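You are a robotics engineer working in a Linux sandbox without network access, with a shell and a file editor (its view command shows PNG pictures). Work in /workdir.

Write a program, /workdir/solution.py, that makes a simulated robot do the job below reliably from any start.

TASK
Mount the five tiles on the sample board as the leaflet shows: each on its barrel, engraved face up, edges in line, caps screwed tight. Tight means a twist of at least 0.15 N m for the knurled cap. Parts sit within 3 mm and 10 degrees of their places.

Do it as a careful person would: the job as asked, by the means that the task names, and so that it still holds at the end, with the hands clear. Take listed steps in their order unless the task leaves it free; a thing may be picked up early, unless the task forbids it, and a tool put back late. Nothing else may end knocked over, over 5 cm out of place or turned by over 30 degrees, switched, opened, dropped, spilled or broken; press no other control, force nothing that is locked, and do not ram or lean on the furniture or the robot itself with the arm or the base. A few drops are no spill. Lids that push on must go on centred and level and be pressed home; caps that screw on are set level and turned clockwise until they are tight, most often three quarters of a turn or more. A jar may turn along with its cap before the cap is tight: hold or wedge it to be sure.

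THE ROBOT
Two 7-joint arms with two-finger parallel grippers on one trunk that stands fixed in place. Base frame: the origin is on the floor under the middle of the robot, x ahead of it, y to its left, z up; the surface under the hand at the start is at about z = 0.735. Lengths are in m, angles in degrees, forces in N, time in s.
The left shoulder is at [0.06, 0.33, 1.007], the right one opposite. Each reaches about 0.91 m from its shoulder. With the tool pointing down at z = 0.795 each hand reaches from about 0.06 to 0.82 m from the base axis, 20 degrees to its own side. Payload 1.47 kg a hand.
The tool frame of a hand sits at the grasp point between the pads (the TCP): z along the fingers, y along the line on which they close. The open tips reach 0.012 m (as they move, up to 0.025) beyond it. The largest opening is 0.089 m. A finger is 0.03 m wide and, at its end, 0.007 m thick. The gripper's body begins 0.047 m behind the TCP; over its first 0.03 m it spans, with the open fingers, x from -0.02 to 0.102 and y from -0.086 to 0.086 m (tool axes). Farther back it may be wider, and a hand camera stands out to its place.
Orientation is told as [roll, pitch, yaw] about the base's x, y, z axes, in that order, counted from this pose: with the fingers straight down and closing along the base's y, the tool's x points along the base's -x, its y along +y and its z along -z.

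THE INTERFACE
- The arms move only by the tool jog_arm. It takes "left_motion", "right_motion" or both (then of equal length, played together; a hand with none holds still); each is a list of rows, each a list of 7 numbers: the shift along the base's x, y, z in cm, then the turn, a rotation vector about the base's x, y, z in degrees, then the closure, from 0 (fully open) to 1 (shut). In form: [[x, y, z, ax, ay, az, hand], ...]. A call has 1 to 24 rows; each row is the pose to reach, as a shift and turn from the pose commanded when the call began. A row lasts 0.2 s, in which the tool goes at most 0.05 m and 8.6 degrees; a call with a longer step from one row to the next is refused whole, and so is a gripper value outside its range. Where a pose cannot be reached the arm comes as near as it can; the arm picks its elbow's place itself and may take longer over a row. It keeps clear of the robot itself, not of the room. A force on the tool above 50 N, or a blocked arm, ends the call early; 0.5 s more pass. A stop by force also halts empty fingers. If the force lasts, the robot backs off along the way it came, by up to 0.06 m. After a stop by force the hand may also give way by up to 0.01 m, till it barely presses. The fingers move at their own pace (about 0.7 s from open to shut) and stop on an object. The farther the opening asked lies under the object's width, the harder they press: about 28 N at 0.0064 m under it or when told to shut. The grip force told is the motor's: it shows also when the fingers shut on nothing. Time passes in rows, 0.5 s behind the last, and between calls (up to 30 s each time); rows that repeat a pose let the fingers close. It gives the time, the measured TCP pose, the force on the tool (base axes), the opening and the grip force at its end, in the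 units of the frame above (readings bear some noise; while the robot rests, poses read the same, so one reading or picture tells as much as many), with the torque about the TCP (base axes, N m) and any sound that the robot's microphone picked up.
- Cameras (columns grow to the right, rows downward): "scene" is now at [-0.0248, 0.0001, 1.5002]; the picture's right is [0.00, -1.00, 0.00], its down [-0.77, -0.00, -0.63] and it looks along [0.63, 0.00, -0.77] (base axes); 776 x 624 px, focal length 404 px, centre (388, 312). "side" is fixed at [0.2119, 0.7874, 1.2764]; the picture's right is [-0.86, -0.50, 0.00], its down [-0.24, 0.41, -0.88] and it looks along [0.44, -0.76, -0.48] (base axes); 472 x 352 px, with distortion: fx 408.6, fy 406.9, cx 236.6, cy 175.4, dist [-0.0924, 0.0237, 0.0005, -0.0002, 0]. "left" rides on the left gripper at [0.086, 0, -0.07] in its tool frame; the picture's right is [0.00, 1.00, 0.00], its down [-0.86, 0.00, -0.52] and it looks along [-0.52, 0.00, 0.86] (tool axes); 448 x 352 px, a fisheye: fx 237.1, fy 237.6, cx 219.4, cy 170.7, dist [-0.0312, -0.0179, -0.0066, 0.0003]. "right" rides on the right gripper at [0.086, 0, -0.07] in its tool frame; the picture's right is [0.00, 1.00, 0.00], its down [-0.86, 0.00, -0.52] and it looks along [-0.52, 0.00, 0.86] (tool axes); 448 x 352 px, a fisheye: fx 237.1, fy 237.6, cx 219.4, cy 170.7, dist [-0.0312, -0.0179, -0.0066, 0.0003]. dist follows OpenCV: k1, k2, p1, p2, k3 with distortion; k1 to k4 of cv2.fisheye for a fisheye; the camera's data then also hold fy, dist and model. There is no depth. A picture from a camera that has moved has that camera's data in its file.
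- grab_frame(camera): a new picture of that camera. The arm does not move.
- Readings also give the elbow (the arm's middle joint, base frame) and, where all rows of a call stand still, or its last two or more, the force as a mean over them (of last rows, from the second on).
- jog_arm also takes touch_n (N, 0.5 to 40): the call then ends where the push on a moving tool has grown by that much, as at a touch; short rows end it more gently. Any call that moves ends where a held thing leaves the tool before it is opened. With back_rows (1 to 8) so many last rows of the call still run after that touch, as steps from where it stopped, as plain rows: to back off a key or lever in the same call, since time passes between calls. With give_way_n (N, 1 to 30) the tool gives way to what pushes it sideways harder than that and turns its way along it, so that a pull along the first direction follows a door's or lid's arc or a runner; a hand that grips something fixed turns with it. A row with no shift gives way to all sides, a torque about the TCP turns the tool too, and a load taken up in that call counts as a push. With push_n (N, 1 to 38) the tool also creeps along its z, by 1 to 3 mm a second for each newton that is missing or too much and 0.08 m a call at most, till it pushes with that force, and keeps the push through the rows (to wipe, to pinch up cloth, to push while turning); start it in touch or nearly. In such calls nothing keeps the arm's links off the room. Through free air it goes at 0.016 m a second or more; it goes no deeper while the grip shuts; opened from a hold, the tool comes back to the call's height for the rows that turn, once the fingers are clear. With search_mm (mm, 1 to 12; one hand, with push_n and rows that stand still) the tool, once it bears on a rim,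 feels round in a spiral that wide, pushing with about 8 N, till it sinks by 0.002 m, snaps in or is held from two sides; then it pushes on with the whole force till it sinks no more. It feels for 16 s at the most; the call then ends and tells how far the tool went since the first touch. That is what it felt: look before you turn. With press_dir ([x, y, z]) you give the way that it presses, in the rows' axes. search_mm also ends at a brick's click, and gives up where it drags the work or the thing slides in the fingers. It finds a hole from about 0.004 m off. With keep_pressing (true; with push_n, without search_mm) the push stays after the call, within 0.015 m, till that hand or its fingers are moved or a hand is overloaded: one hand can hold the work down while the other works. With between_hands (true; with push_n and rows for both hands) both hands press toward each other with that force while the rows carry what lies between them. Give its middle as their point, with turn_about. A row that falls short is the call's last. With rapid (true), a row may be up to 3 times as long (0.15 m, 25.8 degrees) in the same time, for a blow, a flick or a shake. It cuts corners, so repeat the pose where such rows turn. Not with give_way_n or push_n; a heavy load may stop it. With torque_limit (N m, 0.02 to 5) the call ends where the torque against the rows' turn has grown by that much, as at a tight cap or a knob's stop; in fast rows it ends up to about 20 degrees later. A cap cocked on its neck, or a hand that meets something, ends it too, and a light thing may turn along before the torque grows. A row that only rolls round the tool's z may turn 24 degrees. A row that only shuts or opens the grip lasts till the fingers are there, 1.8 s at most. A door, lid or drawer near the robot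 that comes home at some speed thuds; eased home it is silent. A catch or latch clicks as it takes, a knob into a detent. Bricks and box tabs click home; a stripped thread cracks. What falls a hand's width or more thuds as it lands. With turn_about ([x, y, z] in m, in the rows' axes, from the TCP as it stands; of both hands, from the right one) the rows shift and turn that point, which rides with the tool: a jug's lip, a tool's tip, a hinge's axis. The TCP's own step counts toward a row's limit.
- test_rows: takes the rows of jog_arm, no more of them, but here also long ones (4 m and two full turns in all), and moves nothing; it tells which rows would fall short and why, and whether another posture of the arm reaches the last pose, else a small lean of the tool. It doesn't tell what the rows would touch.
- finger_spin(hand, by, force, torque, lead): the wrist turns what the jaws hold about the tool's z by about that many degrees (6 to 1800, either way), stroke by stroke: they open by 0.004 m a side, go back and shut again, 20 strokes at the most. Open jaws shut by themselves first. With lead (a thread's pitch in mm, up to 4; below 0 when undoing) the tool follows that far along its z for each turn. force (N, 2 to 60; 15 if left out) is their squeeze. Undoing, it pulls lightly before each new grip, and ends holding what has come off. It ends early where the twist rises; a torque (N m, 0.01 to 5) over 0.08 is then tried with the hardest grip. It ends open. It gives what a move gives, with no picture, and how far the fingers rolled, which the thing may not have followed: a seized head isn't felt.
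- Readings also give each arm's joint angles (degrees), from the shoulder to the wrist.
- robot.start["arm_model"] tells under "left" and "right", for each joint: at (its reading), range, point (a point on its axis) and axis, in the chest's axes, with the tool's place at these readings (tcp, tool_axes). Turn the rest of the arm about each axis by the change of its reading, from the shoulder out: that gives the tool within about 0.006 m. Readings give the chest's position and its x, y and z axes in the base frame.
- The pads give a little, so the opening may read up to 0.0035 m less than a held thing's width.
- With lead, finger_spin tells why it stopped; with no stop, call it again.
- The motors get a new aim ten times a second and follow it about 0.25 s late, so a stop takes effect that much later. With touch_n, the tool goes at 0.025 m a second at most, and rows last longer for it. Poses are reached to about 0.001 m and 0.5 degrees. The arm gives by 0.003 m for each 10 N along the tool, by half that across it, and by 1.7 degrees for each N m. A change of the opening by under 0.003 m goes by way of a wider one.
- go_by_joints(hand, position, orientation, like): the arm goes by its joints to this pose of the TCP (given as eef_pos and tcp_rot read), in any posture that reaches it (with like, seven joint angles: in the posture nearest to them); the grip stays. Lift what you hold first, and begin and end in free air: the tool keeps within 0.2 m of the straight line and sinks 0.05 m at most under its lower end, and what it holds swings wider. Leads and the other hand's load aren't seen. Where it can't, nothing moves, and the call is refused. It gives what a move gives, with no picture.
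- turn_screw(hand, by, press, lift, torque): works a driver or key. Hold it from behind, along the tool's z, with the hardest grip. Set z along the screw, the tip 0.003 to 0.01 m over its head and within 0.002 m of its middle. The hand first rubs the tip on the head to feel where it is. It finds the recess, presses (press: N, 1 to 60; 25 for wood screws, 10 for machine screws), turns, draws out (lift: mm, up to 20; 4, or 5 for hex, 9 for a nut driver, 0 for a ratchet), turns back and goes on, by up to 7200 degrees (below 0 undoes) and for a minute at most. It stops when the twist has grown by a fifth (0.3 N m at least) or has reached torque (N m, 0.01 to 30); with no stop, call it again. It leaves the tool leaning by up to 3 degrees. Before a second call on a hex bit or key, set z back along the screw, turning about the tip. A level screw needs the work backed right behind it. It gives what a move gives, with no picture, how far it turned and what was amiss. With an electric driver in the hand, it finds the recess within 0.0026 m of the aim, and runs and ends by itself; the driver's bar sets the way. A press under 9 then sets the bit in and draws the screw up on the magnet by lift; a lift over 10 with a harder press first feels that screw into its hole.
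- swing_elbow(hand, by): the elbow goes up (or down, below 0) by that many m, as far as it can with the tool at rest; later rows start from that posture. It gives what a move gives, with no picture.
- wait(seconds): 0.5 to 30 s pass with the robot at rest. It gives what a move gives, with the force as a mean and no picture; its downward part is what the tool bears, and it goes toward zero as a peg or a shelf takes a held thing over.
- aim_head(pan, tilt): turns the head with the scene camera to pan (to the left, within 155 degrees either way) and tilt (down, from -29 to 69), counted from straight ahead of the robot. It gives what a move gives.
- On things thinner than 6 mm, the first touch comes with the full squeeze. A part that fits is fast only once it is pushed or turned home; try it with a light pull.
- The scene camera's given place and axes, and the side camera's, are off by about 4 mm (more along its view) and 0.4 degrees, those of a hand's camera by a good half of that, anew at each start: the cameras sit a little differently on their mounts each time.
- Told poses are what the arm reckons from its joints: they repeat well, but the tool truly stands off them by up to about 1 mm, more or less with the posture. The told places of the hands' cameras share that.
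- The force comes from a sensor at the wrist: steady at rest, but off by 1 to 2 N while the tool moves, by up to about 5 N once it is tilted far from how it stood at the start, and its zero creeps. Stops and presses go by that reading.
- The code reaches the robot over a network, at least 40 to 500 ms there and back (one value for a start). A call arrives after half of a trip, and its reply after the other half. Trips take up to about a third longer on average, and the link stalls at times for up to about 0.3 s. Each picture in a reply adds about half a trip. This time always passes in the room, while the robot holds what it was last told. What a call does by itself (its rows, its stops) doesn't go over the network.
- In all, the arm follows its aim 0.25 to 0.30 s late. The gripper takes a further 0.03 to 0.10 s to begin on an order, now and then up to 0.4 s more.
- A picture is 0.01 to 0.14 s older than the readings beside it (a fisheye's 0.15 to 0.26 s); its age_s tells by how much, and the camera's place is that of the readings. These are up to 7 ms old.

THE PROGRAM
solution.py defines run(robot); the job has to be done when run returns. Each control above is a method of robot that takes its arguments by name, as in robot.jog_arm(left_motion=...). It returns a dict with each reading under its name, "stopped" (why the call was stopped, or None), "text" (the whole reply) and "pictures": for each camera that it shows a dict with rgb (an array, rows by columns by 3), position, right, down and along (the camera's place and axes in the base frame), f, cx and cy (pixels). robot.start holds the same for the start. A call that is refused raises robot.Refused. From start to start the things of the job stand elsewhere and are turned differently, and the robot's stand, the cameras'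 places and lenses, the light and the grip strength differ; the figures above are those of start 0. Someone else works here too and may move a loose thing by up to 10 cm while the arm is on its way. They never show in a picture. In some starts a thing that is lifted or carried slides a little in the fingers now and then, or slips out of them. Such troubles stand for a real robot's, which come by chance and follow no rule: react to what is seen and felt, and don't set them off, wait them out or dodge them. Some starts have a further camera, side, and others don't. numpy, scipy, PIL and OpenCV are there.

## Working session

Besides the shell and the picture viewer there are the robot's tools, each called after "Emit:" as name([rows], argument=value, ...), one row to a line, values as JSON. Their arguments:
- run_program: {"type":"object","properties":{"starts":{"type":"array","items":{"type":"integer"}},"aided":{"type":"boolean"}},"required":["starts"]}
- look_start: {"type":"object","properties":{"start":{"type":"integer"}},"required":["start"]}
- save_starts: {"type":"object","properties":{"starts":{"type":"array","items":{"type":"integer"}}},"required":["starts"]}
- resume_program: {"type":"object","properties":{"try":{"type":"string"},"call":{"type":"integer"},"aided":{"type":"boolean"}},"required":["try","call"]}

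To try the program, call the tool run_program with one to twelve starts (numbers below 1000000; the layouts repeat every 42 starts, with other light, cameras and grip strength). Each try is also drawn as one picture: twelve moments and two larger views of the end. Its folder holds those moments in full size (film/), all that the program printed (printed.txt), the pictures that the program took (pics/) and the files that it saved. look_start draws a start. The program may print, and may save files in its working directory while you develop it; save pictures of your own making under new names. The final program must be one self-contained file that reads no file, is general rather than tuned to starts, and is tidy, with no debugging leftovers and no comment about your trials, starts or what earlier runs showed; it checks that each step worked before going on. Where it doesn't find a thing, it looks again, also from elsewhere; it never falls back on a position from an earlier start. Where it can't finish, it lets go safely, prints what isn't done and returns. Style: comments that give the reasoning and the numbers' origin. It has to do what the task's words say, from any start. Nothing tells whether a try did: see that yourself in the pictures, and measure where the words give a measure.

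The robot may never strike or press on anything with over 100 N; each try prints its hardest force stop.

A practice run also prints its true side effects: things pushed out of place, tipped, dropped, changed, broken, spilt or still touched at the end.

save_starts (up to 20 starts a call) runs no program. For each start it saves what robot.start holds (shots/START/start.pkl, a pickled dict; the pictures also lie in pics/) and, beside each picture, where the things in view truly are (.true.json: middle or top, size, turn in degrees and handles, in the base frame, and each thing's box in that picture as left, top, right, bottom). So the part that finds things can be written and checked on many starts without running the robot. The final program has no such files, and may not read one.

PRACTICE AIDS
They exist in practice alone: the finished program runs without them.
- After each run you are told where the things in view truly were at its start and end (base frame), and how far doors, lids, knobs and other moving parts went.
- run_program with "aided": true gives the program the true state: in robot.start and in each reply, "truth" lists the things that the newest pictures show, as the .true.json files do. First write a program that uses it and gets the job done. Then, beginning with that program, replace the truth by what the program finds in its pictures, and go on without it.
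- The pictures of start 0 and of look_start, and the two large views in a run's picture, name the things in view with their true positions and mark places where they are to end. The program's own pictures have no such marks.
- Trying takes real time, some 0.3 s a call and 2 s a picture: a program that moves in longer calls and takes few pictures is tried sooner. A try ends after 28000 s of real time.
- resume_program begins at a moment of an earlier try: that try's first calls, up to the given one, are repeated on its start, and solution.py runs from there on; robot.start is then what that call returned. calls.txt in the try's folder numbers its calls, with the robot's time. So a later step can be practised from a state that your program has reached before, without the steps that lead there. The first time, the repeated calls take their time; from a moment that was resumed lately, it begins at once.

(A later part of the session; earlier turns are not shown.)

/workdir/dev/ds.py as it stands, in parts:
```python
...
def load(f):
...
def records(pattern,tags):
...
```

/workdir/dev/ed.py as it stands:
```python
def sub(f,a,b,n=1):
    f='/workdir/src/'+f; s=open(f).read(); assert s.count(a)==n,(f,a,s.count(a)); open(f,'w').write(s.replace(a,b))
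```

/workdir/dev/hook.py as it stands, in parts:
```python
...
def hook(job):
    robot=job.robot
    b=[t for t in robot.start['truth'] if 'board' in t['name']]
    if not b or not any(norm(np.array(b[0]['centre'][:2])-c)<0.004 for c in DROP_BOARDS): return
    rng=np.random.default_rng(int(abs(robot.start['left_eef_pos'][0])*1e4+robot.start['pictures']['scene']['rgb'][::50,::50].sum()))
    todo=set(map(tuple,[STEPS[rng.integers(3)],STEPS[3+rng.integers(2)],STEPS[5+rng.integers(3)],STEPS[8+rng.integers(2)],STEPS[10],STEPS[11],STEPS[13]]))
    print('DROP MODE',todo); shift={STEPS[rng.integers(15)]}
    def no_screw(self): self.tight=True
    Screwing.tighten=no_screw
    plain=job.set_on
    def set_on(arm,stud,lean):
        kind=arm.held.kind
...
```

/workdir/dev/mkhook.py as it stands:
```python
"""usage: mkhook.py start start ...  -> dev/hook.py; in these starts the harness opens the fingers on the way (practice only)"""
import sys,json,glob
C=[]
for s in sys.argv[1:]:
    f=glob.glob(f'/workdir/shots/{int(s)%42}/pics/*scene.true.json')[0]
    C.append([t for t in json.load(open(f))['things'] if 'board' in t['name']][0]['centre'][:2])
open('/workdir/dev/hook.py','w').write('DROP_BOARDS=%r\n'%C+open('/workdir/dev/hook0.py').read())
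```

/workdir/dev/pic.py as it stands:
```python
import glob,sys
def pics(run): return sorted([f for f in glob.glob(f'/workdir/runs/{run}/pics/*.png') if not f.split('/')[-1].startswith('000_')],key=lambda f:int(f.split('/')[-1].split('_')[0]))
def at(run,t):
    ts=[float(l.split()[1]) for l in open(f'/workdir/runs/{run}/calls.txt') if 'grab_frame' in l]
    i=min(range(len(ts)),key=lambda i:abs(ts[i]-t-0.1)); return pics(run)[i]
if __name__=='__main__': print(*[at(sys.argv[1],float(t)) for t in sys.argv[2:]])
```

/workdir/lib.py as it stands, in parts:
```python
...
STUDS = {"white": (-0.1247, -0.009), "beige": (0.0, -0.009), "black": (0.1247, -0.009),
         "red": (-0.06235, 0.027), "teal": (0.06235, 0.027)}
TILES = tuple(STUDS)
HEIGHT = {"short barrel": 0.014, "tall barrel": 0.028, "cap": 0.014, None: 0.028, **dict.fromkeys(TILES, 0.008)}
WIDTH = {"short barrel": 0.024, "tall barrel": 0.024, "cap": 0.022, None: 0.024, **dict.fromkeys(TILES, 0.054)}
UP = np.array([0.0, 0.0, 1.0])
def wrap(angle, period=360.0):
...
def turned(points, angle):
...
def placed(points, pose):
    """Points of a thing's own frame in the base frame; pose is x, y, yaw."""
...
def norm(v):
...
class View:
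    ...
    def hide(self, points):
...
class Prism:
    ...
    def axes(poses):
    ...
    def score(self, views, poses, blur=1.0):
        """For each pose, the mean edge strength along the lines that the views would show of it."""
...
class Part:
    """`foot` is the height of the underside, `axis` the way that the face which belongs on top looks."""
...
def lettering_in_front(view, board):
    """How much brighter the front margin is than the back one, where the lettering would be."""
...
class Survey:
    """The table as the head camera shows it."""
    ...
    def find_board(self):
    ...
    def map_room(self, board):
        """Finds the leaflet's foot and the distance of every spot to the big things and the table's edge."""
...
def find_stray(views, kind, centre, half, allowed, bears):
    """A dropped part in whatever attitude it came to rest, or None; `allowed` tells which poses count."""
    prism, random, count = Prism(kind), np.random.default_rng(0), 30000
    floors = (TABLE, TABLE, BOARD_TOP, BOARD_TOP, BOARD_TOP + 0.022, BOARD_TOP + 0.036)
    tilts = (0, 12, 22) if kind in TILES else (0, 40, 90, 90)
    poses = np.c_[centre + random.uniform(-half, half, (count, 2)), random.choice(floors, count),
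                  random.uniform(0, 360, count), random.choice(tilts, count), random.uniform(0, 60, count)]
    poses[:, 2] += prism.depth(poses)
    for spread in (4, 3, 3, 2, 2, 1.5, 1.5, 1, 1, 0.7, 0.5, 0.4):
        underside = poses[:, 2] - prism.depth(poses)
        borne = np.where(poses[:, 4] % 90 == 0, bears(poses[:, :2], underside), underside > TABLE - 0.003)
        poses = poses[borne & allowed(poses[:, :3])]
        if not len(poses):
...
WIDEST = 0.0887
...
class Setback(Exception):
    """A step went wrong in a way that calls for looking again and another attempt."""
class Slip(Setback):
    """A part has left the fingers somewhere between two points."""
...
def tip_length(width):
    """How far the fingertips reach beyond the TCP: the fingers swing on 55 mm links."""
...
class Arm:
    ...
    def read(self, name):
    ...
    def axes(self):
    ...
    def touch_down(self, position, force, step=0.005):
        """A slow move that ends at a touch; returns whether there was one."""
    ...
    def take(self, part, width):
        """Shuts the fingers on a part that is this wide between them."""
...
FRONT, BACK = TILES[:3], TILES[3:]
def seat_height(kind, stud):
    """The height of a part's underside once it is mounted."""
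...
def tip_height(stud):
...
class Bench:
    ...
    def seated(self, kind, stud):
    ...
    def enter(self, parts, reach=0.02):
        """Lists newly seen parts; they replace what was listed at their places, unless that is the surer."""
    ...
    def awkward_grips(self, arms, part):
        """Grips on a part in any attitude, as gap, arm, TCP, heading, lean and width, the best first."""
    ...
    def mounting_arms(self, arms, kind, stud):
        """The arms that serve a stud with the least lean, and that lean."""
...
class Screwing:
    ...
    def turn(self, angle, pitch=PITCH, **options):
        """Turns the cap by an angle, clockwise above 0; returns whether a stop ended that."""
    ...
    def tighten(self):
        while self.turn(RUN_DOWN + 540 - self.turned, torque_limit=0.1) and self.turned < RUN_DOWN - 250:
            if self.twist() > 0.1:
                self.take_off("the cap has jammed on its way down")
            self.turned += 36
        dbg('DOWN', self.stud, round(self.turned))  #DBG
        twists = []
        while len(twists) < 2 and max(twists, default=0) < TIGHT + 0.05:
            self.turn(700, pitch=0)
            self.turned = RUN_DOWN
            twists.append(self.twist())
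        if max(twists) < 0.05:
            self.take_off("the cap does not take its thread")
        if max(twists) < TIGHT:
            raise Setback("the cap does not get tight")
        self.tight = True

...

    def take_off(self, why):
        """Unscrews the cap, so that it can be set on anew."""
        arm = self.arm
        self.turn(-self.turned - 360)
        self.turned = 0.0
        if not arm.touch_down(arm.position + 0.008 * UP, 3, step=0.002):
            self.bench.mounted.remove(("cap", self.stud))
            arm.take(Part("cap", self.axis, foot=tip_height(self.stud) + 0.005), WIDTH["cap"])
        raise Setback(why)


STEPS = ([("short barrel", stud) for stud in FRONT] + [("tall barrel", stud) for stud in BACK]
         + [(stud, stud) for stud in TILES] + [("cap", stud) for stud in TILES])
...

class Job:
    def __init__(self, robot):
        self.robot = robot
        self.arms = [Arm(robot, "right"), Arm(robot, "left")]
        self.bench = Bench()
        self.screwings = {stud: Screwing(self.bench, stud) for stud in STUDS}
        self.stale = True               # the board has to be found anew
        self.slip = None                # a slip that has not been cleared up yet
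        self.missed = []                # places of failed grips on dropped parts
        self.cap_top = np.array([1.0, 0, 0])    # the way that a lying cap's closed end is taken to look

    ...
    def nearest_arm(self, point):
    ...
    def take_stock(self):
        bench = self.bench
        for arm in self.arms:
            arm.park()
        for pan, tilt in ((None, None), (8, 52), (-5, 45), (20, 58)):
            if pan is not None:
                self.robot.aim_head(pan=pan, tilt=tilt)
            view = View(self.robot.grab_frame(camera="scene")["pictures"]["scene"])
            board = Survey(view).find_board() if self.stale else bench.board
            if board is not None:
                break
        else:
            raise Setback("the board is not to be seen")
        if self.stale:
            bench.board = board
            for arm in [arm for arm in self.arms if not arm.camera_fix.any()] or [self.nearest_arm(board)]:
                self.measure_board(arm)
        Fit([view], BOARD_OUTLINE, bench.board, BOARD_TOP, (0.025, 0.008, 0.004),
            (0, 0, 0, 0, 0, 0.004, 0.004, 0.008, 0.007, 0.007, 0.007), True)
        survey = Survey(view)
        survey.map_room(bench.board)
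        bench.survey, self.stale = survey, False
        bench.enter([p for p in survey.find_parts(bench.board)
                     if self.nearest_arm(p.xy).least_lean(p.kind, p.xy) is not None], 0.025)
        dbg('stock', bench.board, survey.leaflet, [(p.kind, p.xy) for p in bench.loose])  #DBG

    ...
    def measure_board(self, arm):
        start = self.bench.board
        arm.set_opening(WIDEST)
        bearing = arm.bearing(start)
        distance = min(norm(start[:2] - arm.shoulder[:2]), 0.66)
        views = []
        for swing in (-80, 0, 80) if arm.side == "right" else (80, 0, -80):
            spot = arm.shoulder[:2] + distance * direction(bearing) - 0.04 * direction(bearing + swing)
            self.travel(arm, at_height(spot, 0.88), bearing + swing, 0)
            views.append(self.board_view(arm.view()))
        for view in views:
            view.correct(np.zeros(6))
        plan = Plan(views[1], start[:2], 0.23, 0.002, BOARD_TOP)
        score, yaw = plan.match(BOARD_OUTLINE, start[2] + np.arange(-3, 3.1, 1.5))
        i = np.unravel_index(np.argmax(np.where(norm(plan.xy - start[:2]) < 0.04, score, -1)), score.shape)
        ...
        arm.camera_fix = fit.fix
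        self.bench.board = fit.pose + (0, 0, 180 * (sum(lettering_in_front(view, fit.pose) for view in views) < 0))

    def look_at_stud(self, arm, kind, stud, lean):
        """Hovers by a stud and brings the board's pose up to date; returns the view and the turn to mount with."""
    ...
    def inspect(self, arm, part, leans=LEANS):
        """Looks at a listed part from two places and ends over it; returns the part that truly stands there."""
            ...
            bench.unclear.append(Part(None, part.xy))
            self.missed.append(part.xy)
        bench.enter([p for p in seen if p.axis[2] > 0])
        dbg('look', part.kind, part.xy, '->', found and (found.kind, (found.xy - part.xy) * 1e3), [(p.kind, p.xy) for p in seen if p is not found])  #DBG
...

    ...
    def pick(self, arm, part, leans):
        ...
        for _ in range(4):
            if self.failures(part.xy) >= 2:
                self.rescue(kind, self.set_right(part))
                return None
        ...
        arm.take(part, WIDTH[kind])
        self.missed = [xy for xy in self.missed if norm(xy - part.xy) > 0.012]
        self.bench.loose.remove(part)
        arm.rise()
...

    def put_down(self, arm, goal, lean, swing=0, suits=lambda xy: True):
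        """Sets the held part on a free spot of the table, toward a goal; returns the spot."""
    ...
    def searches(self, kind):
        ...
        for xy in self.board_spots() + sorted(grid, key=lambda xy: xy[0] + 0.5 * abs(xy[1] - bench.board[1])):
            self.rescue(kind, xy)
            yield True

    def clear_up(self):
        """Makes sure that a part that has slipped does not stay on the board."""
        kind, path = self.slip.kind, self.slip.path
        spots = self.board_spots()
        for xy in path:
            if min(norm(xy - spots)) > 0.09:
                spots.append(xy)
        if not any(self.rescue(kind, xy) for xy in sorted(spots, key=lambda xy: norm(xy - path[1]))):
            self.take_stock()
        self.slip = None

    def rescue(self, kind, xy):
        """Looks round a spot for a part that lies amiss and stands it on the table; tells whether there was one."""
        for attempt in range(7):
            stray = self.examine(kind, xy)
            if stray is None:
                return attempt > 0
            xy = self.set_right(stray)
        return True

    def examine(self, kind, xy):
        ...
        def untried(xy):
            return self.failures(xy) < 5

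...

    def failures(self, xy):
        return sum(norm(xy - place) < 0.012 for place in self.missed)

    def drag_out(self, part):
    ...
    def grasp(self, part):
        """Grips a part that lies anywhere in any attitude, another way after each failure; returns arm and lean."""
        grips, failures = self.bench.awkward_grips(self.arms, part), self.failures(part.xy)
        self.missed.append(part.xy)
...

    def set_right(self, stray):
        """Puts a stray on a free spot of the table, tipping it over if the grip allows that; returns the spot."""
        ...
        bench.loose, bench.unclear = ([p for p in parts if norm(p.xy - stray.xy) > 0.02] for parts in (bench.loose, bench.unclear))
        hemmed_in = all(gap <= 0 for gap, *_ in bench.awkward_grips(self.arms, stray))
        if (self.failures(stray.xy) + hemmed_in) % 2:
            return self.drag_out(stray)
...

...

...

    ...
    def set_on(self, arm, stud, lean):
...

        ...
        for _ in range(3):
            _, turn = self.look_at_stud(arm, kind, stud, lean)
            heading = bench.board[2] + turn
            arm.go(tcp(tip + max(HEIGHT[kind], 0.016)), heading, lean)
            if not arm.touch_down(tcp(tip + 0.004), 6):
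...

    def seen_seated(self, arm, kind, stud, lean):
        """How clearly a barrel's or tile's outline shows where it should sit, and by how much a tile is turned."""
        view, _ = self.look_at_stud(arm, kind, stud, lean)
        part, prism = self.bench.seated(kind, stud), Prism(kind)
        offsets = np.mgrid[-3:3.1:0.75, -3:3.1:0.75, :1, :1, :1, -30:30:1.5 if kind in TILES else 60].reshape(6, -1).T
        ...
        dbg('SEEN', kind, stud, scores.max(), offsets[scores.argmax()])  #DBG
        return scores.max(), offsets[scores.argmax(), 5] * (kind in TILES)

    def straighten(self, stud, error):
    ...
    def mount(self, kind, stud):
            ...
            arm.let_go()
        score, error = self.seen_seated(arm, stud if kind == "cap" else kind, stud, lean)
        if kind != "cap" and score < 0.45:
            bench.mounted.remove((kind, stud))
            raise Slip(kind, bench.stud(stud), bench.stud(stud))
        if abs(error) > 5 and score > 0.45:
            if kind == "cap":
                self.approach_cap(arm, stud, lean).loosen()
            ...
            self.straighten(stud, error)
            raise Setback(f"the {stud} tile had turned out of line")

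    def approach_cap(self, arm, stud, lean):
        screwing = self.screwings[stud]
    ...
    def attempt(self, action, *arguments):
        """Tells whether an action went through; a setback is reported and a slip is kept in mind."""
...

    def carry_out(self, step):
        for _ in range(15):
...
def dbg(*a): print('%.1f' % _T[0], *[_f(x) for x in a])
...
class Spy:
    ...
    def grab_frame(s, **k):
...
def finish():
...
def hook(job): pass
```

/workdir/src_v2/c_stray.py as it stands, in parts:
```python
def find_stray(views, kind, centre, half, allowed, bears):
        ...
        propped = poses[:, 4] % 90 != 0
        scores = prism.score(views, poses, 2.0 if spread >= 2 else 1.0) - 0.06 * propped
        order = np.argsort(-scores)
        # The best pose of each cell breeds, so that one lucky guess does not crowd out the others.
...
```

```bash
cd /workdir; grep -E '^(9[7-9][0-9]|1[0-9][0-9][0-9])\.' runs/024_start203/printed.txt | grep -E 'EXAMINE|stray|look|GRASP|DRAG|SETBACK|stock|DROPPED' | cut -c1-140 | awk '{ if ($2=="EXAMINE") {printf "%s E%s %s", $1,$4,$5} else print }' | head -70 | cut -c1-150; python3 - <<'E'
import sys,cv2
sys.path.insert(0,'dev')
from pic import at
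import numpy as np
def grab(run,a,b,n):
    ts=[float(l.split()[1]) for l in open(f'runs/{run}/calls.txt') if 'grab_frame' in l]
    sel=[t for t in ts if a<t<b][:n]; print(sel)
    return [cv2.resize(cv2.imread(at(run,t-0.1)),(448,352)) for t in sel]
ims=grab('024_start204',936,990,6)+grab('024_start201',600,640,3)
cv2.imwrite('v/m.png',np.vstack([np.hstack(ims[i:i+3]) for i in range(0,len(ims),3)]))
E
```

```text
987.7 look cap [0.5055 -0.1563] -> (cap, [0.9445 -0.3725]) ()
994.5 DROPPED cap t 0.618 (((0.557, -0.037, 0.756), 0))
994.5 SETBACK the cap has slipped out of the fingers
1012.5 E[0.6066 -0.0569]1012.5   stray cap score 0.400 [0.5558 -0.0352 0.7535] [127.44 0.00 1.04]
1022.6 E[0.5064 -0.1564]1022.6   stray cap score 0.315 [0.5760 -0.0635 0.7790] [170.54 90.00 23.62]
1035.1 E[0.6098 0.0680]1035.1   stray cap score 0.413 [0.5206 -0.0136 0.7472] [321.99 90.00 36.18]
1044.5 E[0.6130 0.1930]1044.5   stray cap score 0.300 [0.5559 0.1520 0.7570] [365.77 90.00 30.40]
1051.3 stock [0.61 0.07 268.54] [0.77 -0.05 1.74] ((cap, [0.4471 0.4572]), (cap, [0.6300 0.5116]), (black, [0.5680 -0.5700]), (None, [0.5232
1057.0 look cap [0.4471 0.4572] -> (cap, [0.5005 0.4392]) ()
1080.5 look cap [0.6300 0.5116] -> (cap, [-0.26 3.18]) ()
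1110.7 look None [0.5232 -0.0138] -> None ()
1117.7 E[0.5232 -0.0138]1117.7   stray cap score 0.523 [0.5205 -0.0116 0.7445] [141.36 90.00 63.66]
1117.7 GRASP right cap [0.5205 -0.0116] 0.735 [0.7810 -0.6245 -0.0000] swing -73.302 lean 0 width 0.022 gap 0.000
1126.9 SETBACK the fingers met something beside the cap
1140.9 E[0.4370 -0.2660]1140.9   stray cap score 0.231 [0.3753 -0.2429 0.7449] [175.39 90.00 19.31]
1146.8 stock [0.61 0.07 268.70] [0.77 -0.05 2.01] ((black, [0.5700 -0.5700]), (None, [0.5232 -0.0138]))
1153.6 look None [0.5232 -0.0138] -> None ()
1161.0 E[0.5232 -0.0138]1161.0   stray cap score 0.520 [0.5208 -0.0116 0.7459] [141.28 90.00 47.32]
1161.0 GRASP left cap [0.5208 -0.0116] 0.736 [0.7802 -0.6256 -0.0000] swing -2.175 lean 0 width 0.022 gap 0.000
1174.8 SETBACK the fingers met something beside the cap
1180.4 stock [0.61 0.07 268.70] [0.77 -0.05 2.01] ((black, [0.5700 -0.5680]), (None, [0.5232 -0.0138]))
1186.6 look None [0.5232 -0.0138] -> None ()
1193.1 E[0.5232 -0.0138]1193.1   stray cap score 0.436 [0.5576 -0.0367 0.7533] [55.70 0.00 76.04]
1193.1 GRASP right cap [0.5576 -0.0367] 0.746 [0.0000 0.0000 1.0000] swing -50.517 lean 0 width 0.022 gap 0.005
1217.8 E[0.4650 -0.0700]1217.8   stray cap score 0.419 [0.4736 -0.0835 0.7378] [73.24 0.00 55.40]
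1230.3 look cap [0.4650 -0.0700] -> (cap, [-0.7730 -0.9134]) ()
1240.7 DROPPED cap t 1 (((0.620, 0.125, 0.792), 0), ((0.520, -0.013, 0.746), 90))
1240.7 SETBACK the cap has slipped out of the fingers
1256.0 E[0.6093 0.0681]1256.0   stray cap score 0.510 [0.6200 0.1244 0.7938] [162.39 0.00 5.03]
1256.0 GRASP left cap [0.6200 0.1244] 0.787 [0.0000 0.0000 1.0000] swing 40.166 lean 0 width 0.022 gap 0.008
1280.9 E[0.4800 0.1250]1280.9   stray cap score 0.321 [0.4891 0.1108 0.7378] [251.14 0.00 77.10]
1286.5 look cap [0.4800 0.1250] -> (cap, [0.8628 -0.6689]) ()
1320.4 GRASP left red [0.6385 0.1305] 0.777 [0.0000 0.0000 1.0000] swing -6.316 lean 0 width 0.054 gap 0.016
1330.4 SETBACK the red tile had turned out of line
1350.6 stock [0.61 0.07 268.66] [0.77 -0.04 1.74] ((black, [0.5680 -0.5700]), (None, [0.5232 -0.0138]))
1356.8 look None [0.5232 -0.0138] -> None ()
1363.3 E[0.5232 -0.0138]1363.3   stray cap score 0.401 [0.6156 -0.0062 0.7930] [64.79 90.00 12.12]
1377.2 E[0.6127 0.1934]1377.2   stray cap score 0.335 [0.6224 0.1416 0.7881] [209.52 0.00 29.86]
1384.3 E[0.6098 0.0685]1384.3   stray cap score 0.362 [0.6194 0.0231 0.7931] [121.46 90.00 -11.58]
1400.1 E[0.6069 -0.0565]1400.1   stray cap score 0.363 [0.6287 -0.0137 0.7931] [236.58 90.00 5.91]
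1409.3 E[0.4300 0.0000]1409.3   stray cap score 0.261 [0.3742 0.0327 0.7431] [177.85 90.00 86.45]
1422.5 E[0.4300 0.1500]1422.5   stray cap score 0.290 [0.3743 0.1180 0.7464] [181.86 90.00 74.39]
1435.3 E[0.4300 -0.1500]1435.3   stray cap score 0.284 [0.3743 -0.0648 0.7430] [166.29 90.00 47.81]
1448.0 E[0.4300 0.3000]1448.0   stray cap score 0.234 [0.3746 0.3811 0.7471] [360.13 90.00 1.74]
1460.4 E[0.4300 -0.3000]1460.4   stray cap score 0.246 [0.3752 -0.2071 0.7433] [173.71 90.00 35.52]
1472.2 E[0.4300 0.4500]1472.2   stray cap score 0.250 [0.5379 0.5412 0.7477] [168.78 90.00 3.16]
1483.8 E[0.4300 -0.4500]1483.8   stray cap score 0.250 [0.5390 -0.5381 0.7461] [172.42 90.00 7.00]
1493.9 E[0.5800 -0.1500]1493.9   stray cap score 0.329 [0.6013 -0.0756 0.7803] [116.78 90.00 39.74]
1508.1 E[0.5800 0.3000]1508.1   stray cap score 0.298 [0.5818 0.2338 0.7581] [268.71 90.00 56.33]
1518.3 E[0.4300 0.6000]1518.3   stray cap score 0.257 [0.3742 0.6819 0.7467] [357.07 90.00 5.39]
1532.0 E[0.5800 -0.3000]1532.0   stray cap score 0.190 [0.6895 -0.2946 0.8087] [206.32 46.31 14.63]
1540.8 E[0.7300 0.0000]1540.8   stray cap score 0.327 [0.6399 -0.0077 0.7896] [218.73 90.00 -38.60]
1553.8 E[0.4300 0.7500]1553.8   stray cap score 0.277 [0.3952 0.7036 0.7432] [268.71 90.00 -1.39]
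1562.3 E[0.5800 0.4500]1562.3   stray cap score 0.190 [0.6910 0.5159 0.7989] [186.10 57.84 -14.55]
1571.4 E[0.7300 0.1500]1571.4   stray cap score 0.355 [0.6483 0.1504 0.7930] [224.73 90.00 29.12]
1585.8 E[0.5800 -0.4500]1585.8   stray cap score 0.307 [0.6500 -0.5406 0.8023] [116.05 52.71 -34.42]
1595.1 E[0.7300 -0.1500]1595.1   stray cap score 0.254 [0.6329 -0.0914 0.7865] [115.03 44.42 84.42]
1610.0 E[0.5800 0.6000]1610.0   stray cap score 0.250 [0.6891 0.6734 0.7460] [54.82 90.00 5.55]
1618.5 E[0.7300 0.3000]1618.5   stray cap score 0.240 [0.6778 0.2201 0.7572] [172.75 90.00 77.33]
1634.8 E[0.8800 0.0000]1634.8   stray cap score 0.264 [0.7937 -0.0819 0.7996] [357.11 80.48 25.29]
1642.8 E[0.7300 -0.3000]1642.8   stray cap score 0.283 [0.8206 -0.2671 0.7442] [65.83 90.00 60.18]
1655.2 E[0.5800 0.7500]1655.2   stray cap score 0.250 [0.5536 0.7039 0.7447] [88.40 90.00 10.62]
1664.0 E[0.8800 0.1500]1664.0   stray cap score 0.193 [0.8656 0.1829 0.7430] [94.48 90.00 39.32]
1672.0 E[0.7300 0.4500]1672.0   stray cap score 0.190 [0.8334 0.4987 0.8035] [-84.27 66.92 136.58]
1686.0 E[0.7300 -0.4500]1686.0   stray cap score 0.260 [0.8215 -0.5507 0.7876] [1.31 73.23 32.12]
1694.7 E[0.8800 -0.1500]1694.7   stray cap score 0.298 [0.7921 -0.2137 0.7902] [181.37 88.35 113.53]
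1709.4 E[0.8800 0.3000]1709.4   stray cap score 0.190 [0.9831 0.2853 0.8114] [347.54 51.80 -14.64]
1717.9 E[0.7300 0.6000]1717.9   stray cap score 0.250 [0.8372 0.6805 0.7454] [105.65 90.00 14.10]
1731.2 E[0.8800 -0.3000]1731.2   stray cap score 0.313 [0.9749 -0.3107 0.7777] [187.85 36.75 -27.23]
1745.2 E[0.7300 0.7500]1745.2   stray cap score 0.244 [0.6798 0.7035 0.7439] [86.03 90.00 69.46]
[943.1, 945.0, 947.5, 950.8, 952.9, 954.6]
[605.7, 607.6, 609.3]
```

View /workdir/v/m.png

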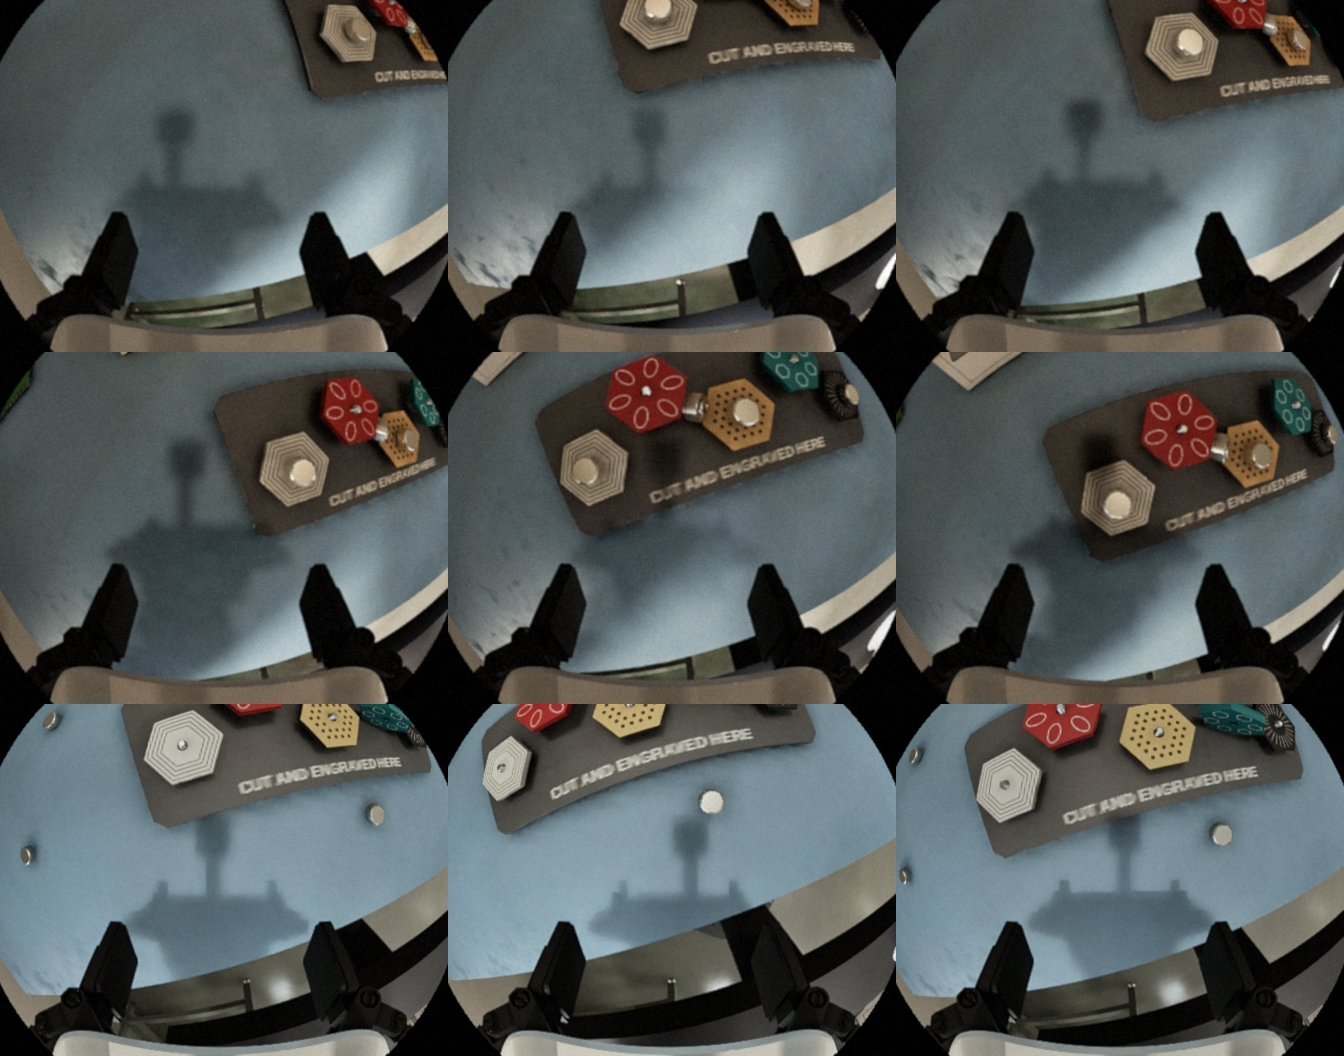

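```bash
cd /workdir; for d in runs/01[1-9]_* runs/02*; do awk -v d=$d '/DROPPED/{t=$1} /SETBACK the .* has slipped/{ if ($1!=t) {sub(/.*SETBACK the /,""); sub(/ has slipped.*/,""); a=a","$0} } END{ if(a) print d, a}' $d/printed.txt; done; ls -d runs/02* | wc -l; grep -h 'did not close' runs/02[2-4]*/printed.txt | grep SETBACK | wc -l; grep -B8 -h 'SETBACK the fingers did not close on the short' runs/024_start191/printed.txt runs/024_start201/printed.txt | cut -c1-170
```

```text
runs/022_start133 ,tall barrel
runs/022_start137 ,teal
runs/022_start88 ,red,red,cap
runs/023_start133 ,short barrel
runs/023_start137 ,cap
runs/023_start138 ,red
runs/023_start141 ,short barrel,short barrel,beige
runs/024_start191 ,white,red,teal,teal
runs/024_start202 ,cap
39
21
57.0   round [0.4333 -0.0326] short barrel [0.7784 0.2896 0.5440] lying 0.361 r 11.840 raised -0.044 rough 2.406
57.0   round [0.4803 -0.0382] cap [0.4065 0.2933 0.4811] lying 0.328 r 10.758 raised -0.251 rough 0.014
57.0   round [0.4357 -0.1270] tall barrel [0.3517 0.4663 0.3720] lying 0.383 r 11.830 raised -0.014 rough 2.582
57.0 look short barrel [0.4335 -0.0326] -> (short barrel, [-0.1908 0.0109]) ((cap, [0.4803 -0.0382]))
57.0 pick left short barrel gap 0.011 swing 0.000 lean 0
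   . 58.7 l jog 1 {} [0.4324 -0.0327 0.8121] h-44 l0.0 w0.0359 F [0.5, 0.1, -0.2] Mz 0.0 J7 27.4 
   . 61.7 l jog 11 {'touch_n': 5} [0.4334 -0.0326 0.7618] h-44 l0.1 w0.0359 F [0.4, 0.0, 0.0] Mz 0.02 J7 30.3 
   . 62.9 l jog 1 {} [0.4335 -0.0326 0.7620] h-44 l0.1 w0.0000 F [0.3, -0.1, 0.3] Mz 0.02 J7 30.3 
62.9 SETBACK the fingers did not close on the short barrel
--
   . 220.5 r jog 3 {} [0.4806 -0.1600 0.8651] h22 l0.1 w0.0358 F [-0.4, 0.0, -0.2] Mz 0.01 J7 2.8 
   . 222.2 r jog 3 {} [0.5555 -0.1299 0.8359] h22 l0.1 w0.0358 F [-0.6, 0.1, -0.3] Mz 0.0 J7 10.2 
222.2   round [0.5503 -0.1339] short barrel [0.7947 0.2733 0.5577] lying 0.409 r 11.736 raised 1.053 rough 2.652
222.2 look short barrel [0.5550 -0.1300] -> (short barrel, [-4.69 -3.90]) ()
222.2 pick right short barrel gap 0.029 swing 0.000 lean 0
   . 223.8 r jog 1 {} [0.5506 -0.1335 0.8124] h22 l0.2 w0.0358 F [-0.4, 0.0, -0.1] Mz 0.01 J7 11.1 
   . 226.7 r jog 11 {'touch_n': 5} [0.5496 -0.1342 0.7620] h22 l0.0 w0.0358 F [-0.2, 0.2, 0.0] Mz 0.01 J7 13.4 
   . 228.1 r jog 1 {} [0.5501 -0.1342 0.7617] h22 l0.0 w0.0000 F [-0.5, 0.2, -0.3] Mz 0.01 J7 13.4 
228.1 SETBACK the fingers did not close on the short barrel
```

```bash
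cd /workdir; for k in 'short barrel' 'tall barrel' white beige black red teal; do echo -n "$k: "; grep -h "SEEN $k " runs/02[2-4]*/printed.txt | sed -E 's/.*SEEN (short barrel|tall barrel|[a-z]+) [a-z]+ ([0-9.]+).*/\2/' | sort -n | awk '{a[NR]=$1} END{print NR, a[1],a[2],a[3],a[4],a[5], "...", a[int(NR/2)], a[NR]}'; done; grep -h 'SEEN' runs/02[2-4]*/printed.txt | awk '{v=$NF; sub(/\]/,"",v); if ($3!="short" && $3!="tall") print int(v<0?-v:v)}' | sort -n | uniq -c | tr '\n' ' '; grep -h ' track ' runs/02[2-4]*/printed.txt | sed -E 's/.*raised [-0-9.]+ ([0-9]+) ([0-9.]+).*/\2 \1/' | sort -n | head -40 | tr '\n' ';'
```

```text
short barrel: 103 0.605 0.611 0.615 0.629 0.634 ... 0.712 0.863
tall barrel: 64 0.534 0.549 0.577 0.618 0.623 ... 0.733 0.792
white: 57 0.718 0.761 0.761 0.766 0.768 ... 0.820 0.880
beige: 55 0.504 0.514 0.794 0.801 0.803 ... 0.866 0.916
black: 54 0.072 0.438 0.484 0.491 0.495 ... 0.670 0.840
red: 54 0.742 0.784 0.804 0.807 0.813 ... 0.857 0.889
teal: 45 0.781 0.811 0.815 0.817 0.817 ... 0.842 0.903
    209 0      46 1       4 3       2 4       1 6       2 18       1 30 0.036 138;0.060 133;0.072 180;0.087 184;0.095 179;0.124 185;0.134 119;0.142 134;0.153 124;0.234 94;0.245 159;0.266 188;0.269 134;0.331 121;0.336 113;0.340 97;0.360 100;0.911 123;0.912 148;0.921 190;0.923 156;0.924 157;0.924 158;0.927 150;0.928 167;0.929 98;0.935 124;0.937 126;0.937 127;0.938 96;0.938 97;0.941 136;0.942 190;0.947 114;0.948 135;0.948 153;0.948 96;0.950 141;0.951 162;0.952 125;
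```

```bash
cd /workdir/dev; python3 - <<'E'
from ed import sub
G='g_job.py'
sub(G,'''        self.missed = []                # places of failed grips on dropped parts
''','''        self.missed = []                # places where a grip has failed
        self.doubted = []               # places where a close look has not shown the listed part
        self.checked = set()            # steps whose result has been seen
        self.bared = False              # the back tiles have been taken off once, in search of a cap
''')
# stock
sub(G,'''            board = Survey(view).find_board() if self.stale else bench.board
            if board is not None:''','''            board = Survey(view).find_board()
            if board is not None:''')
sub(G,'''        if self.stale:
            bench.board = board
            for arm in [arm for arm in self.arms if not arm.camera_fix.any()] or [self.nearest_arm(board)]:
                self.measure_board(arm)
''','''        if bench.mounted:
            board[2] = bench.board[2] + wrap(board[2] - bench.board[2], 180)
        bench.board, self.stale = board, True
        for arm in [arm for arm in self.arms if not arm.camera_fix.any()] or [self.nearest_arm(board)]:
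            self.measure_board(arm)
''')
sub(G,'''        self.bench.board = fit.pose + (0, 0, 180 * (sum(lettering_in_front(view, fit.pose) for view in views) < 0))
''','''        reverse = not self.bench.mounted and sum(lettering_in_front(view, fit.pose) for view in views) < 0
        self.bench.board = fit.pose + (0, 0, 180 * reverse)
''')
sub(G,'''            self.missed.append(part.xy)
        bench.enter([p for p in seen''','''            self.doubted.append(part.xy)
        bench.enter([p for p in seen''')
sub(G,'''            if self.failures(part.xy) >= 2:
                self.rescue''','''            if count_near(self.missed + self.doubted, part.xy) >= 2:
                self.rescue''')
sub(G,'''        self.missed = [xy for xy in self.missed if norm(xy - part.xy) > 0.012]
        self.bench.loose.remove(part)''','''        self.forget_failures(part.xy)
        self.bench.loose.remove(part)''')
sub(G,'''        self.missed = [xy for xy in self.missed if norm(xy - part.xy) > 0.012]
        return arm, lean''','''        self.forget_failures(part.xy)
        return arm, lean''')
sub(G,'''    def failures(self, xy):
        return sum(norm(xy - place) < 0.012 for place in self.missed)
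''','''    def forget_failures(self, xy):
        for places in (self.missed, self.doubted):
            places[:] = [place for place in places if not count_near([place], xy)]
''')
sub(G,'return self.failures(xy) < 5','return count_near(self.missed, xy) < 6')
sub(G,'self.bench.awkward_grips(self.arms, part), self.failures(part.xy)','self.bench.awkward_grips(self.arms, part), count_near(self.missed, part.xy)')
sub(G,'''        hemmed_in = all(gap <= 0 for gap, *_ in bench.awkward_grips(self.arms, stray))
        if (self.failures(stray.xy) + hemmed_in) % 2:''','''        hemmed_in = all(gap < 0.001 for gap, *_ in bench.awkward_grips(self.arms, stray))
        on_edge = kind in TILES and abs(stray.axis[2]) < 0.6
        if on_edge or (count_near(self.missed, stray.xy) + hemmed_in) % 2:''')
sub(G,'''class Job:''','''def count_near(places, xy):
    return sum(norm(xy - place) < 0.012 for place in places)


class Job:''')
sub(G,'''            self.rescue(kind, xy)
            yield True

    def clear_up(self):
        """Makes sure that a part that has slipped does not stay on the board."""
''','''            self.rescue(kind, xy)
            yield True
        if kind == "cap" and not self.bared:
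            self.bared = True
            self.slip = Slip(kind, *map(bench.stud, BACK))
            for stud in BACK:
                self.dismount(stud)
            raise Setback("a cap may have rolled under a back tile")

    def dismount(self, stud):
        bench = self.bench
        if ("cap", stud) in bench.mounted:
            (arm, *_), lean = bench.mounting_arms(self.arms, "cap", stud)
            self.approach_cap(arm, stud, lean).take_off()
            self.put_down(arm, bench.stud(stud), lean)
        arm, lean = self.grasp(bench.seated(stud, stud))
        bench.mounted.remove((stud, stud))
        self.put_down(arm, bench.stud(stud), lean)

    def clear_up(self):
        """Makes sure that a part that has slipped does not stay on the board."""
''')
sub(G,'''        if not any(self.rescue(kind, xy) for xy in sorted(spots, key=lambda xy: norm(xy - path[1]))):
            self.take_stock()
''','''        any(self.rescue(kind, xy) for xy in sorted(spots, key=lambda xy: norm(xy - path[1])))
''')
sub(G,'''        if self.stale:
            self.take_stock()
        if self.slip:''','''        self.checked.discard((kind, stud))
        if self.stale or self.slip:
            self.take_stock()
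        if self.slip:''')
sub(G,'''            _, turn = self.look_at_stud(arm, kind, stud, lean)
            heading = bench.board[2] + turn
''','''            view, turn = self.look_at_stud(arm, kind, stud, lean)
            for below in [step for step in bench.mounted if step[1] == stud][-1:]:
                if abs(self.check_seated(view, *below)) > 5:
                    self.checked.discard(below)
                    raise Setback(f"the {stud} tile has turned out of line")
            heading = bench.board[2] + turn
''')
sub(G,'''    def seen_seated(self, arm, kind, stud, lean):
        """How clearly a barrel's or tile's outline shows where it should sit, and by how much a tile is turned."""
        view, _ = self.look_at_stud(arm, kind, stud, lean)
''','''    def check_seated(self, view, kind, stud):
        """Makes sure that a barrel's or tile's outline shows where it should sit; returns by how much a tile is turned."""
''')
sub(G,'''        return scores.max(), offsets[scores.argmax(), 5] * (kind in TILES)
''','''        if scores.max() < 0.3 and ("cap", stud) not in self.bench.mounted:
            self.bench.mounted.remove((kind, stud))
            raise Slip(kind, part.xy, part.xy)
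        return offsets[scores.argmax(), 5] * (kind in TILES and scores.max() > 0.4)
''')
sub(G,'''        score, error = self.seen_seated(arm, stud if kind == "cap" else kind, stud, lean)
        if kind != "cap" and score < 0.45:
            bench.mounted.remove((kind, stud))
            raise Slip(kind, bench.stud(stud), bench.stud(stud))
        if abs(error) > 5 and score > 0.45:
''','''        shown = stud if kind == "cap" else kind
        error = self.check_seated(self.look_at_stud(arm, shown, stud, lean)[0], shown, stud)
        if abs(error) > 5:
''')
sub(G,'''            raise Setback(f"the {stud} tile had turned out of line")
''','''            raise Setback(f"the {stud} tile had turned out of line")
        self.checked.add((kind, stud))
''')
s=open('/workdir/src/g_job.py').read()
a=s.index('    def carry_out(')
s=s[:a]+'''    def steps_left(self):
        return [step for step in STEPS if step not in self.bench.mounted or step not in self.checked]

    def work(self):
        attempts = dict.fromkeys(STEPS, 15)
        while self.steps_left():
            step = self.steps_left()[0]
            dbg('STEP', step)  #DBG
            attempts[step] -= 1
            if not self.attempt(self.mount, *step) and not (attempts[step] > 0 and self.come_clear()):
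                return

    def come_clear(self):
        return any(self.attempt(self.recover) for _ in range(4))


def run(robot):
    robot = Spy(robot)  #DBG
    job = Job(robot)
    hook(job)  #DBG
    try:
        job.work()
    except Missing as why:
        print("Giving up:", why)
    except Exception:  #DBG
        import traceback; traceback.print_exc(file=__import__('sys').stdout)  #DBG
    job.come_clear()
    robot.grab_frame(camera="scene")  #DBG
    left = [f"{kind} tile" if kind in TILES else f"{kind} for the {stud} tile" for kind, stud in job.steps_left()]
    print("Not done: " + ", ".join(left) if left else "All done.")
    finish()  #DBG
'''
open('/workdir/src/g_job.py','w').write(s)
F='f_screw.py'
sub(F,'''                self.take_off("the cap has jammed on its way down")
''','''                self.take_off()
                raise Setback("the cap has jammed on its way down")
''')
sub(F,'''            self.take_off("the cap does not take its thread")
''','''            self.take_off()
            raise Setback("the cap does not take its thread")
''')
s=open('/workdir/src/f_screw.py').read()
a=s.index('    def take_off(')
s=s[:a]+'''    def take_off(self):
        """Unscrews the cap and ends holding it."""
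        arm = self.arm
        self.tight = False
        self.turn(-self.turned - 360)
        self.turned = 0.0
        if arm.touch_down(arm.position + 0.008 * UP, 3, step=0.002):
            raise Setback("the cap does not come off")
        self.bench.mounted.remove(("cap", self.stud))
        arm.take(Part("cap", self.axis, foot=tip_height(self.stud) + 0.005), WIDTH["cap"])
'''
open('/workdir/src/f_screw.py','w').write(s)
sub('c_stray.py','tilts = (0, 12, 22) if kind in TILES else (0, 40, 90, 90)','tilts = (0, 12, 22, 90) if kind in TILES else (0, 40, 90, 90)')
E
cd ..; sh build.sh; cat > dev/x3.py <<'E'
"""re-run examine offline on recorded views"""
from ds import *
import lib
from lib import *
log=[]; lib.dbg=lambda *a: log.append(a)
lib.rec=lambda *a,**k:None
class Fake:
    def __init__(s,views): s.views=list(views); s.camera_fix=None
    def bearing(s,xy): return 0.
    def reaches(s,*a): return bool(s.views)
    def set_opening(s,w): pass
    def view(s): return s.views.pop(0)
CA=np.array([[0,1,0],[-0.857,0,-0.515],[-0.515,0,0.857]]).T
def mk(f,fix):
    v=View(load(f),fix); axes=v.told_axes@CA.T; pos=v.told_place-axes@(0.086,0,-0.07); half,tip=WIDEST/2,tip_length(WIDEST)
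    for side in (-1,1):
        v.hide(pos+np.array([(x,side*(half+o),z) for x in (-0.017,0.017) for o,z in ((0,tip+0.002),(0.013,tip+0.002),(0,-0.05),(0.04,-0.05))])@axes.T)
    return v
SV={}
def examine(r):
    P=pics(r['run'])
    class R: start=pickle.load(open('/workdir/shots/0/start.pkl','rb'))
    job=Job(R()); b=job.bench; b.board=r['board']; b.mounted=r['mounted']
    if r['run'] not in SV:
        sv=Survey(View(load([p for p in P if p.endswith('scene.png')][0]))); sv.map_room(b.board); SV[r['run']]=sv
    b.survey=SV[r['run']]; b.leaflet_gap=lambda p:np.ones(p.shape[:-1])
    arm=Fake([mk(P[r['pic']-k],r['fix']) for k in range(r['n'])][::-1]); job.nearest_arm=lambda xy:arm; job.travel=lambda *a:None
    log.clear(); s=job.examine(r['kind'],r['centre'])
    return s,[l for l in log if 'stray' in l[0]]
if __name__=='__main__':
  for r in records(sys.argv[1],('examine',)):
    if (r['kind'] in TILES)!=(sys.argv[2]=='tile'): continue
    if len(sys.argv)>3 and not float(sys.argv[3])<r['t']<float(sys.argv[4]): continue
    s,l=examine(r); name={'cap':'knurled cap'}.get(r['kind'],r['kind']+' tile' if r['kind'] in TILES else r['kind'])
    T=[(t['centre'],t['tilt']) for t in r['all'] if t['name']==name and abs(np.array(t['centre'][:2])-r['centre']).max()<0.1 and not any(norm(np.array(t['centre'])-np.r_[placed(STUDS[st],r['board']),seat_height(k,st)+HEIGHT[k]/2])<0.007 for k,st in r['mounted'])]
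    print(r['run'][4:],round(r['t']),r['kind'],*['%.2f %s %.0f'%(x[3],np.round(x[4],3),x[5][1]) for x in l],T,flush=True)
E
cd dev; timeout 550 python3 x3.py 024_start201 tile 590 700; timeout 400 python3 x3.py '024_start19*' tile
```

```text
start201 609 teal 0.43 [0.494 0.11  0.776] 90 []
start201 617 teal 0.69 [0.545 0.042 0.775] 90 [([0.547, 0.042, 0.776], 90)]
start201 626 teal 0.30 [0.528 0.255 0.75 ] 0 []
start201 635 teal 0.32 [0.495 0.198 0.768] 90 []
start201 650 teal 0.68 [0.547 0.041 0.777] 90 [([0.547, 0.042, 0.776], 90)]
start201 665 teal 0.30 [0.529 0.254 0.751] 0 []
start201 673 teal 0.68 [0.545 0.042 0.777] 90 [([0.547, 0.042, 0.776], 90)]
start201 689 teal 0.68 [0.546 0.041 0.777] 90 [([0.547, 0.042, 0.776], 90)]
start191 447 white 0.81 [0.689 0.153 0.754] 0 [([0.69, 0.153, 0.753], 0)]
start191 477 white 0.28 [0.637 0.274 0.741] 0 [([0.631, 0.275, 0.739], 0)]
start191 577 black 0.27 [0.532 0.097 0.772] 0 [([0.447, 0.084, 0.761], 18)]
start191 585 black 0.50 [0.447 0.084 0.762] 18 [([0.447, 0.084, 0.761], 18)]
start191 612 black 0.28 [0.635 0.275 0.74 ] 0 [([0.629, 0.275, 0.739], 0)]
start191 664 red 0.32 [0.598 0.453 0.739] 0 [([0.593, 0.457, 0.739], 0)]
start191 674 red 0.34 [0.71  0.116 0.776] 90 []
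start191 682 red 0.29 [0.498 0.143 0.779] 90 []
start191 690 red 0.28 [0.389 0.114 0.75 ] 0 []
start191 759 teal 0.28 [0.447 0.259 0.738] 0 [([0.441, 0.257, 0.739], 0)]
start191 768 teal 0.52 [0.414 0.088 0.767] 1 []
start191 796 teal 0.48 [0.442 0.259 0.745] 11 []
start191 869 teal 0.79 [0.472 0.121 0.755] 0 [([0.472, 0.121, 0.753], 0)]
start191 895 teal 0.29 [0.637 0.289 0.738] 0 [([0.631, 0.289, 0.739], 0)]
start191 924 teal 0.62 [0.5   0.171 0.75 ] 21 [([0.5, 0.171, 0.749], 19)]
start191 952 teal 0.29 [0.635 0.291 0.739] 0 [([0.629, 0.291, 0.739], 0)]
start192 425 white 0.32 [0.599 0.235 0.789] -1 []
start192 431 white 0.81 [0.604 0.219 0.768] 0 [([0.605, 0.219, 0.767], 0)]
start192 453 white 0.34 [0.603 0.344 0.74 ] 0 [([0.6, 0.351, 0.739], 0)]
start192 669 red 0.78 [0.662 0.207 0.754] 0 [([0.662, 0.208, 0.753], 0)]
start192 693 red 0.35 [0.679 0.25  0.781] 90 [([0.616, 0.35, 0.739], 0)]
start194 457 beige 0.29 [ 0.599 -0.061  0.768] 90 []
start194 463 beige 0.29 [0.593 0.08  0.783] 90 []
start194 475 beige 0.32 [ 0.614 -0.091  0.739] 0 [([0.608, -0.088, 0.739], 0)]
start194 486 beige 0.33 [0.507 0.311 0.75 ] 0 []
start194 572 red 0.68 [0.524 0.222 0.754] 0 [([0.525, 0.221, 0.753], 0)]
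start194 587 red 0.86 [0.479 0.236 0.755] 0 [([0.478, 0.234, 0.753], 0)]
start194 613 red 0.34 [0.485 0.427 0.739] 0 [([0.479, 0.424, 0.739], 0)]
start197 366 white 0.71 [0.563 0.256 0.763] 19 [([0.564, 0.256, 0.761], 17)]
start197 387 white 0.30 [0.516 0.366 0.74 ] 0 [([0.51, 0.366, 0.739], 0)]
start197 484 red 0.83 [0.658 0.265 0.754] 0 [([0.658, 0.265, 0.753], 0)]
start197 507 red 0.29 [0.595 0.27  0.778] 90 [([0.51, 0.365, 0.739], 0)]
start198 426 black 0.40 [ 0.589 -0.071  0.761] 90 []
start198 433 black 0.65 [ 0.641 -0.205  0.75 ] 21 [([0.641, -0.206, 0.747], 18)]
start198 453 black 0.63 [ 0.64  -0.206  0.75 ] 19 [([0.641, -0.207, 0.747], 17)]
start198 473 black 0.63 [ 0.64  -0.207  0.75 ] 22 [([0.641, -0.207, 0.747], 17)]
start198 494 black 0.40 [ 0.589 -0.071  0.762] 90 []
start198 500 black 0.79 [ 0.642 -0.223  0.739] 0 [([0.643, -0.224, 0.739], 0)]
start198 520 black 0.32 [ 0.636 -0.188  0.777] 90 [([0.644, -0.269, 0.739], 0)]
start198 636 red 0.62 [0.659 0.053 0.765] 26 [([0.66, 0.053, 0.764], 25)]
start198 654 red 0.82 [0.651 0.05  0.754] 0 [([0.651, 0.05, 0.753], 0)]
start198 678 red 0.73 [0.651 0.05  0.755] 0 [([0.651, 0.05, 0.753], 0)]
start198 696 red 0.83 [0.607 0.05  0.754] 0 [([0.608, 0.05, 0.753], 0)]
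start198 720 red 0.32 [0.614 0.115 0.774] 90 [([0.525, 0.125, 0.739], 0)]
```

```bash
cd /workdir/dev; python3 - <<'E'
from ed import sub
sub('c_stray.py','''        scores = prism.score(views, poses, 2.0 if spread >= 2 else 1.0) - 0.06 * propped
''','''        on_edge = (poses[:, 4] > 45) & (kind in TILES)
        scores = prism.score(views, poses, 2.0 if spread >= 2 else 1.0) - 0.06 * propped - 0.12 * on_edge
''')
s=open('hook0.py').read()
s=s.replace('''    if not b or not any(''','''    if b and any(norm(np.array(b[0]['centre'][:2])-c)<0.004 for c in UNDO_BOARDS): return undo_hook(job)
    if not b or not any(''')
s+='''
def undo_hook(job):
    rng=np.random.default_rng(int(job.robot.start['pictures']['scene']['rgb'][::50,::50].sum()))
    flips=set(rng.choice(TILES,3,replace=False)); askew={TILES[rng.integers(5)]}; print('UNDO MODE',flips,askew)
    fetch,check,work=job.fetch,job.check_seated,job.work
    def new_fetch(kind,stud,takers,lean):
        if kind in flips:
            flips.remove(kind); p=[p for p in job.bench.loose if p.kind==kind]
            p=p and job.inspect(job.nearest_arm(p[0].xy),p[0])
            if p:
                dbg('FLIP',kind); p.axis=-UP; job.set_right(p); job.robot.grab_frame(camera='scene'); dbg('FLIPPED',[(x['centre'],x['tilt']) for x in _TR[0] if x['name']==kind+' tile'])
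        return fetch(kind,stud,takers,lean)
    def new_check(view,kind,stud):
        e=check(view,kind,stud)
        if kind in askew and job.screwings[stud].tight:
            askew.clear(); dbg('ASKEW',stud); return 15.
        return e
    def new_work():
        work()
        if not job.steps_left():
            dbg('DISMOUNT')
            def undo():
                job.slip=Slip('cap',*map(job.bench.stud,BACK))
                for stud in BACK: job.dismount(stud)
            job.attempt(undo); job.come_clear(); work()
    job.fetch,job.check_seated,job.work=new_fetch,new_check,new_work
'''
open('hook0.py','w').write(s)
open('mkhook.py','w').write('''"""usage: mkhook.py drop starts -- undo starts  -> dev/hook.py (practice only)"""
import sys,json,glob
def C(a): return [[t for t in json.load(open(glob.glob(f'/workdir/shots/{int(s)%42}/pics/*scene.true.json')[0]))['things'] if 'board' in t['name']][0]['centre'][:2] for s in a]
a=sys.argv[1:]+['--']; i=a.index('--')
open('/workdir/dev/hook.py','w').write('DROP_BOARDS=%r\\nUNDO_BOARDS=%r\\n'%(C(a[:i]),C([x for x in a[i:] if x!='--']))+open('/workdir/dev/hook0.py').read())
''')
E
cd ..; python3 dev/mkhook.py 186 188 191 201 203 204 -- 205 206 207 180 184 171; sh build.sh dev/hook.py; head -2 dev/hook.py
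```

```text
DROP_BOARDS=[[0.61, 0.08], [0.647, 0.031], [0.538, 0.096], [0.558, 0.109], [0.614, 0.073], [0.613, -0.001]]
UNDO_BOARDS=[[0.557, 0.118], [0.61, 0.03], [0.517, -0.008], [0.467, 0.081], [0.592, 0.187], [0.507, 0.095]]
```

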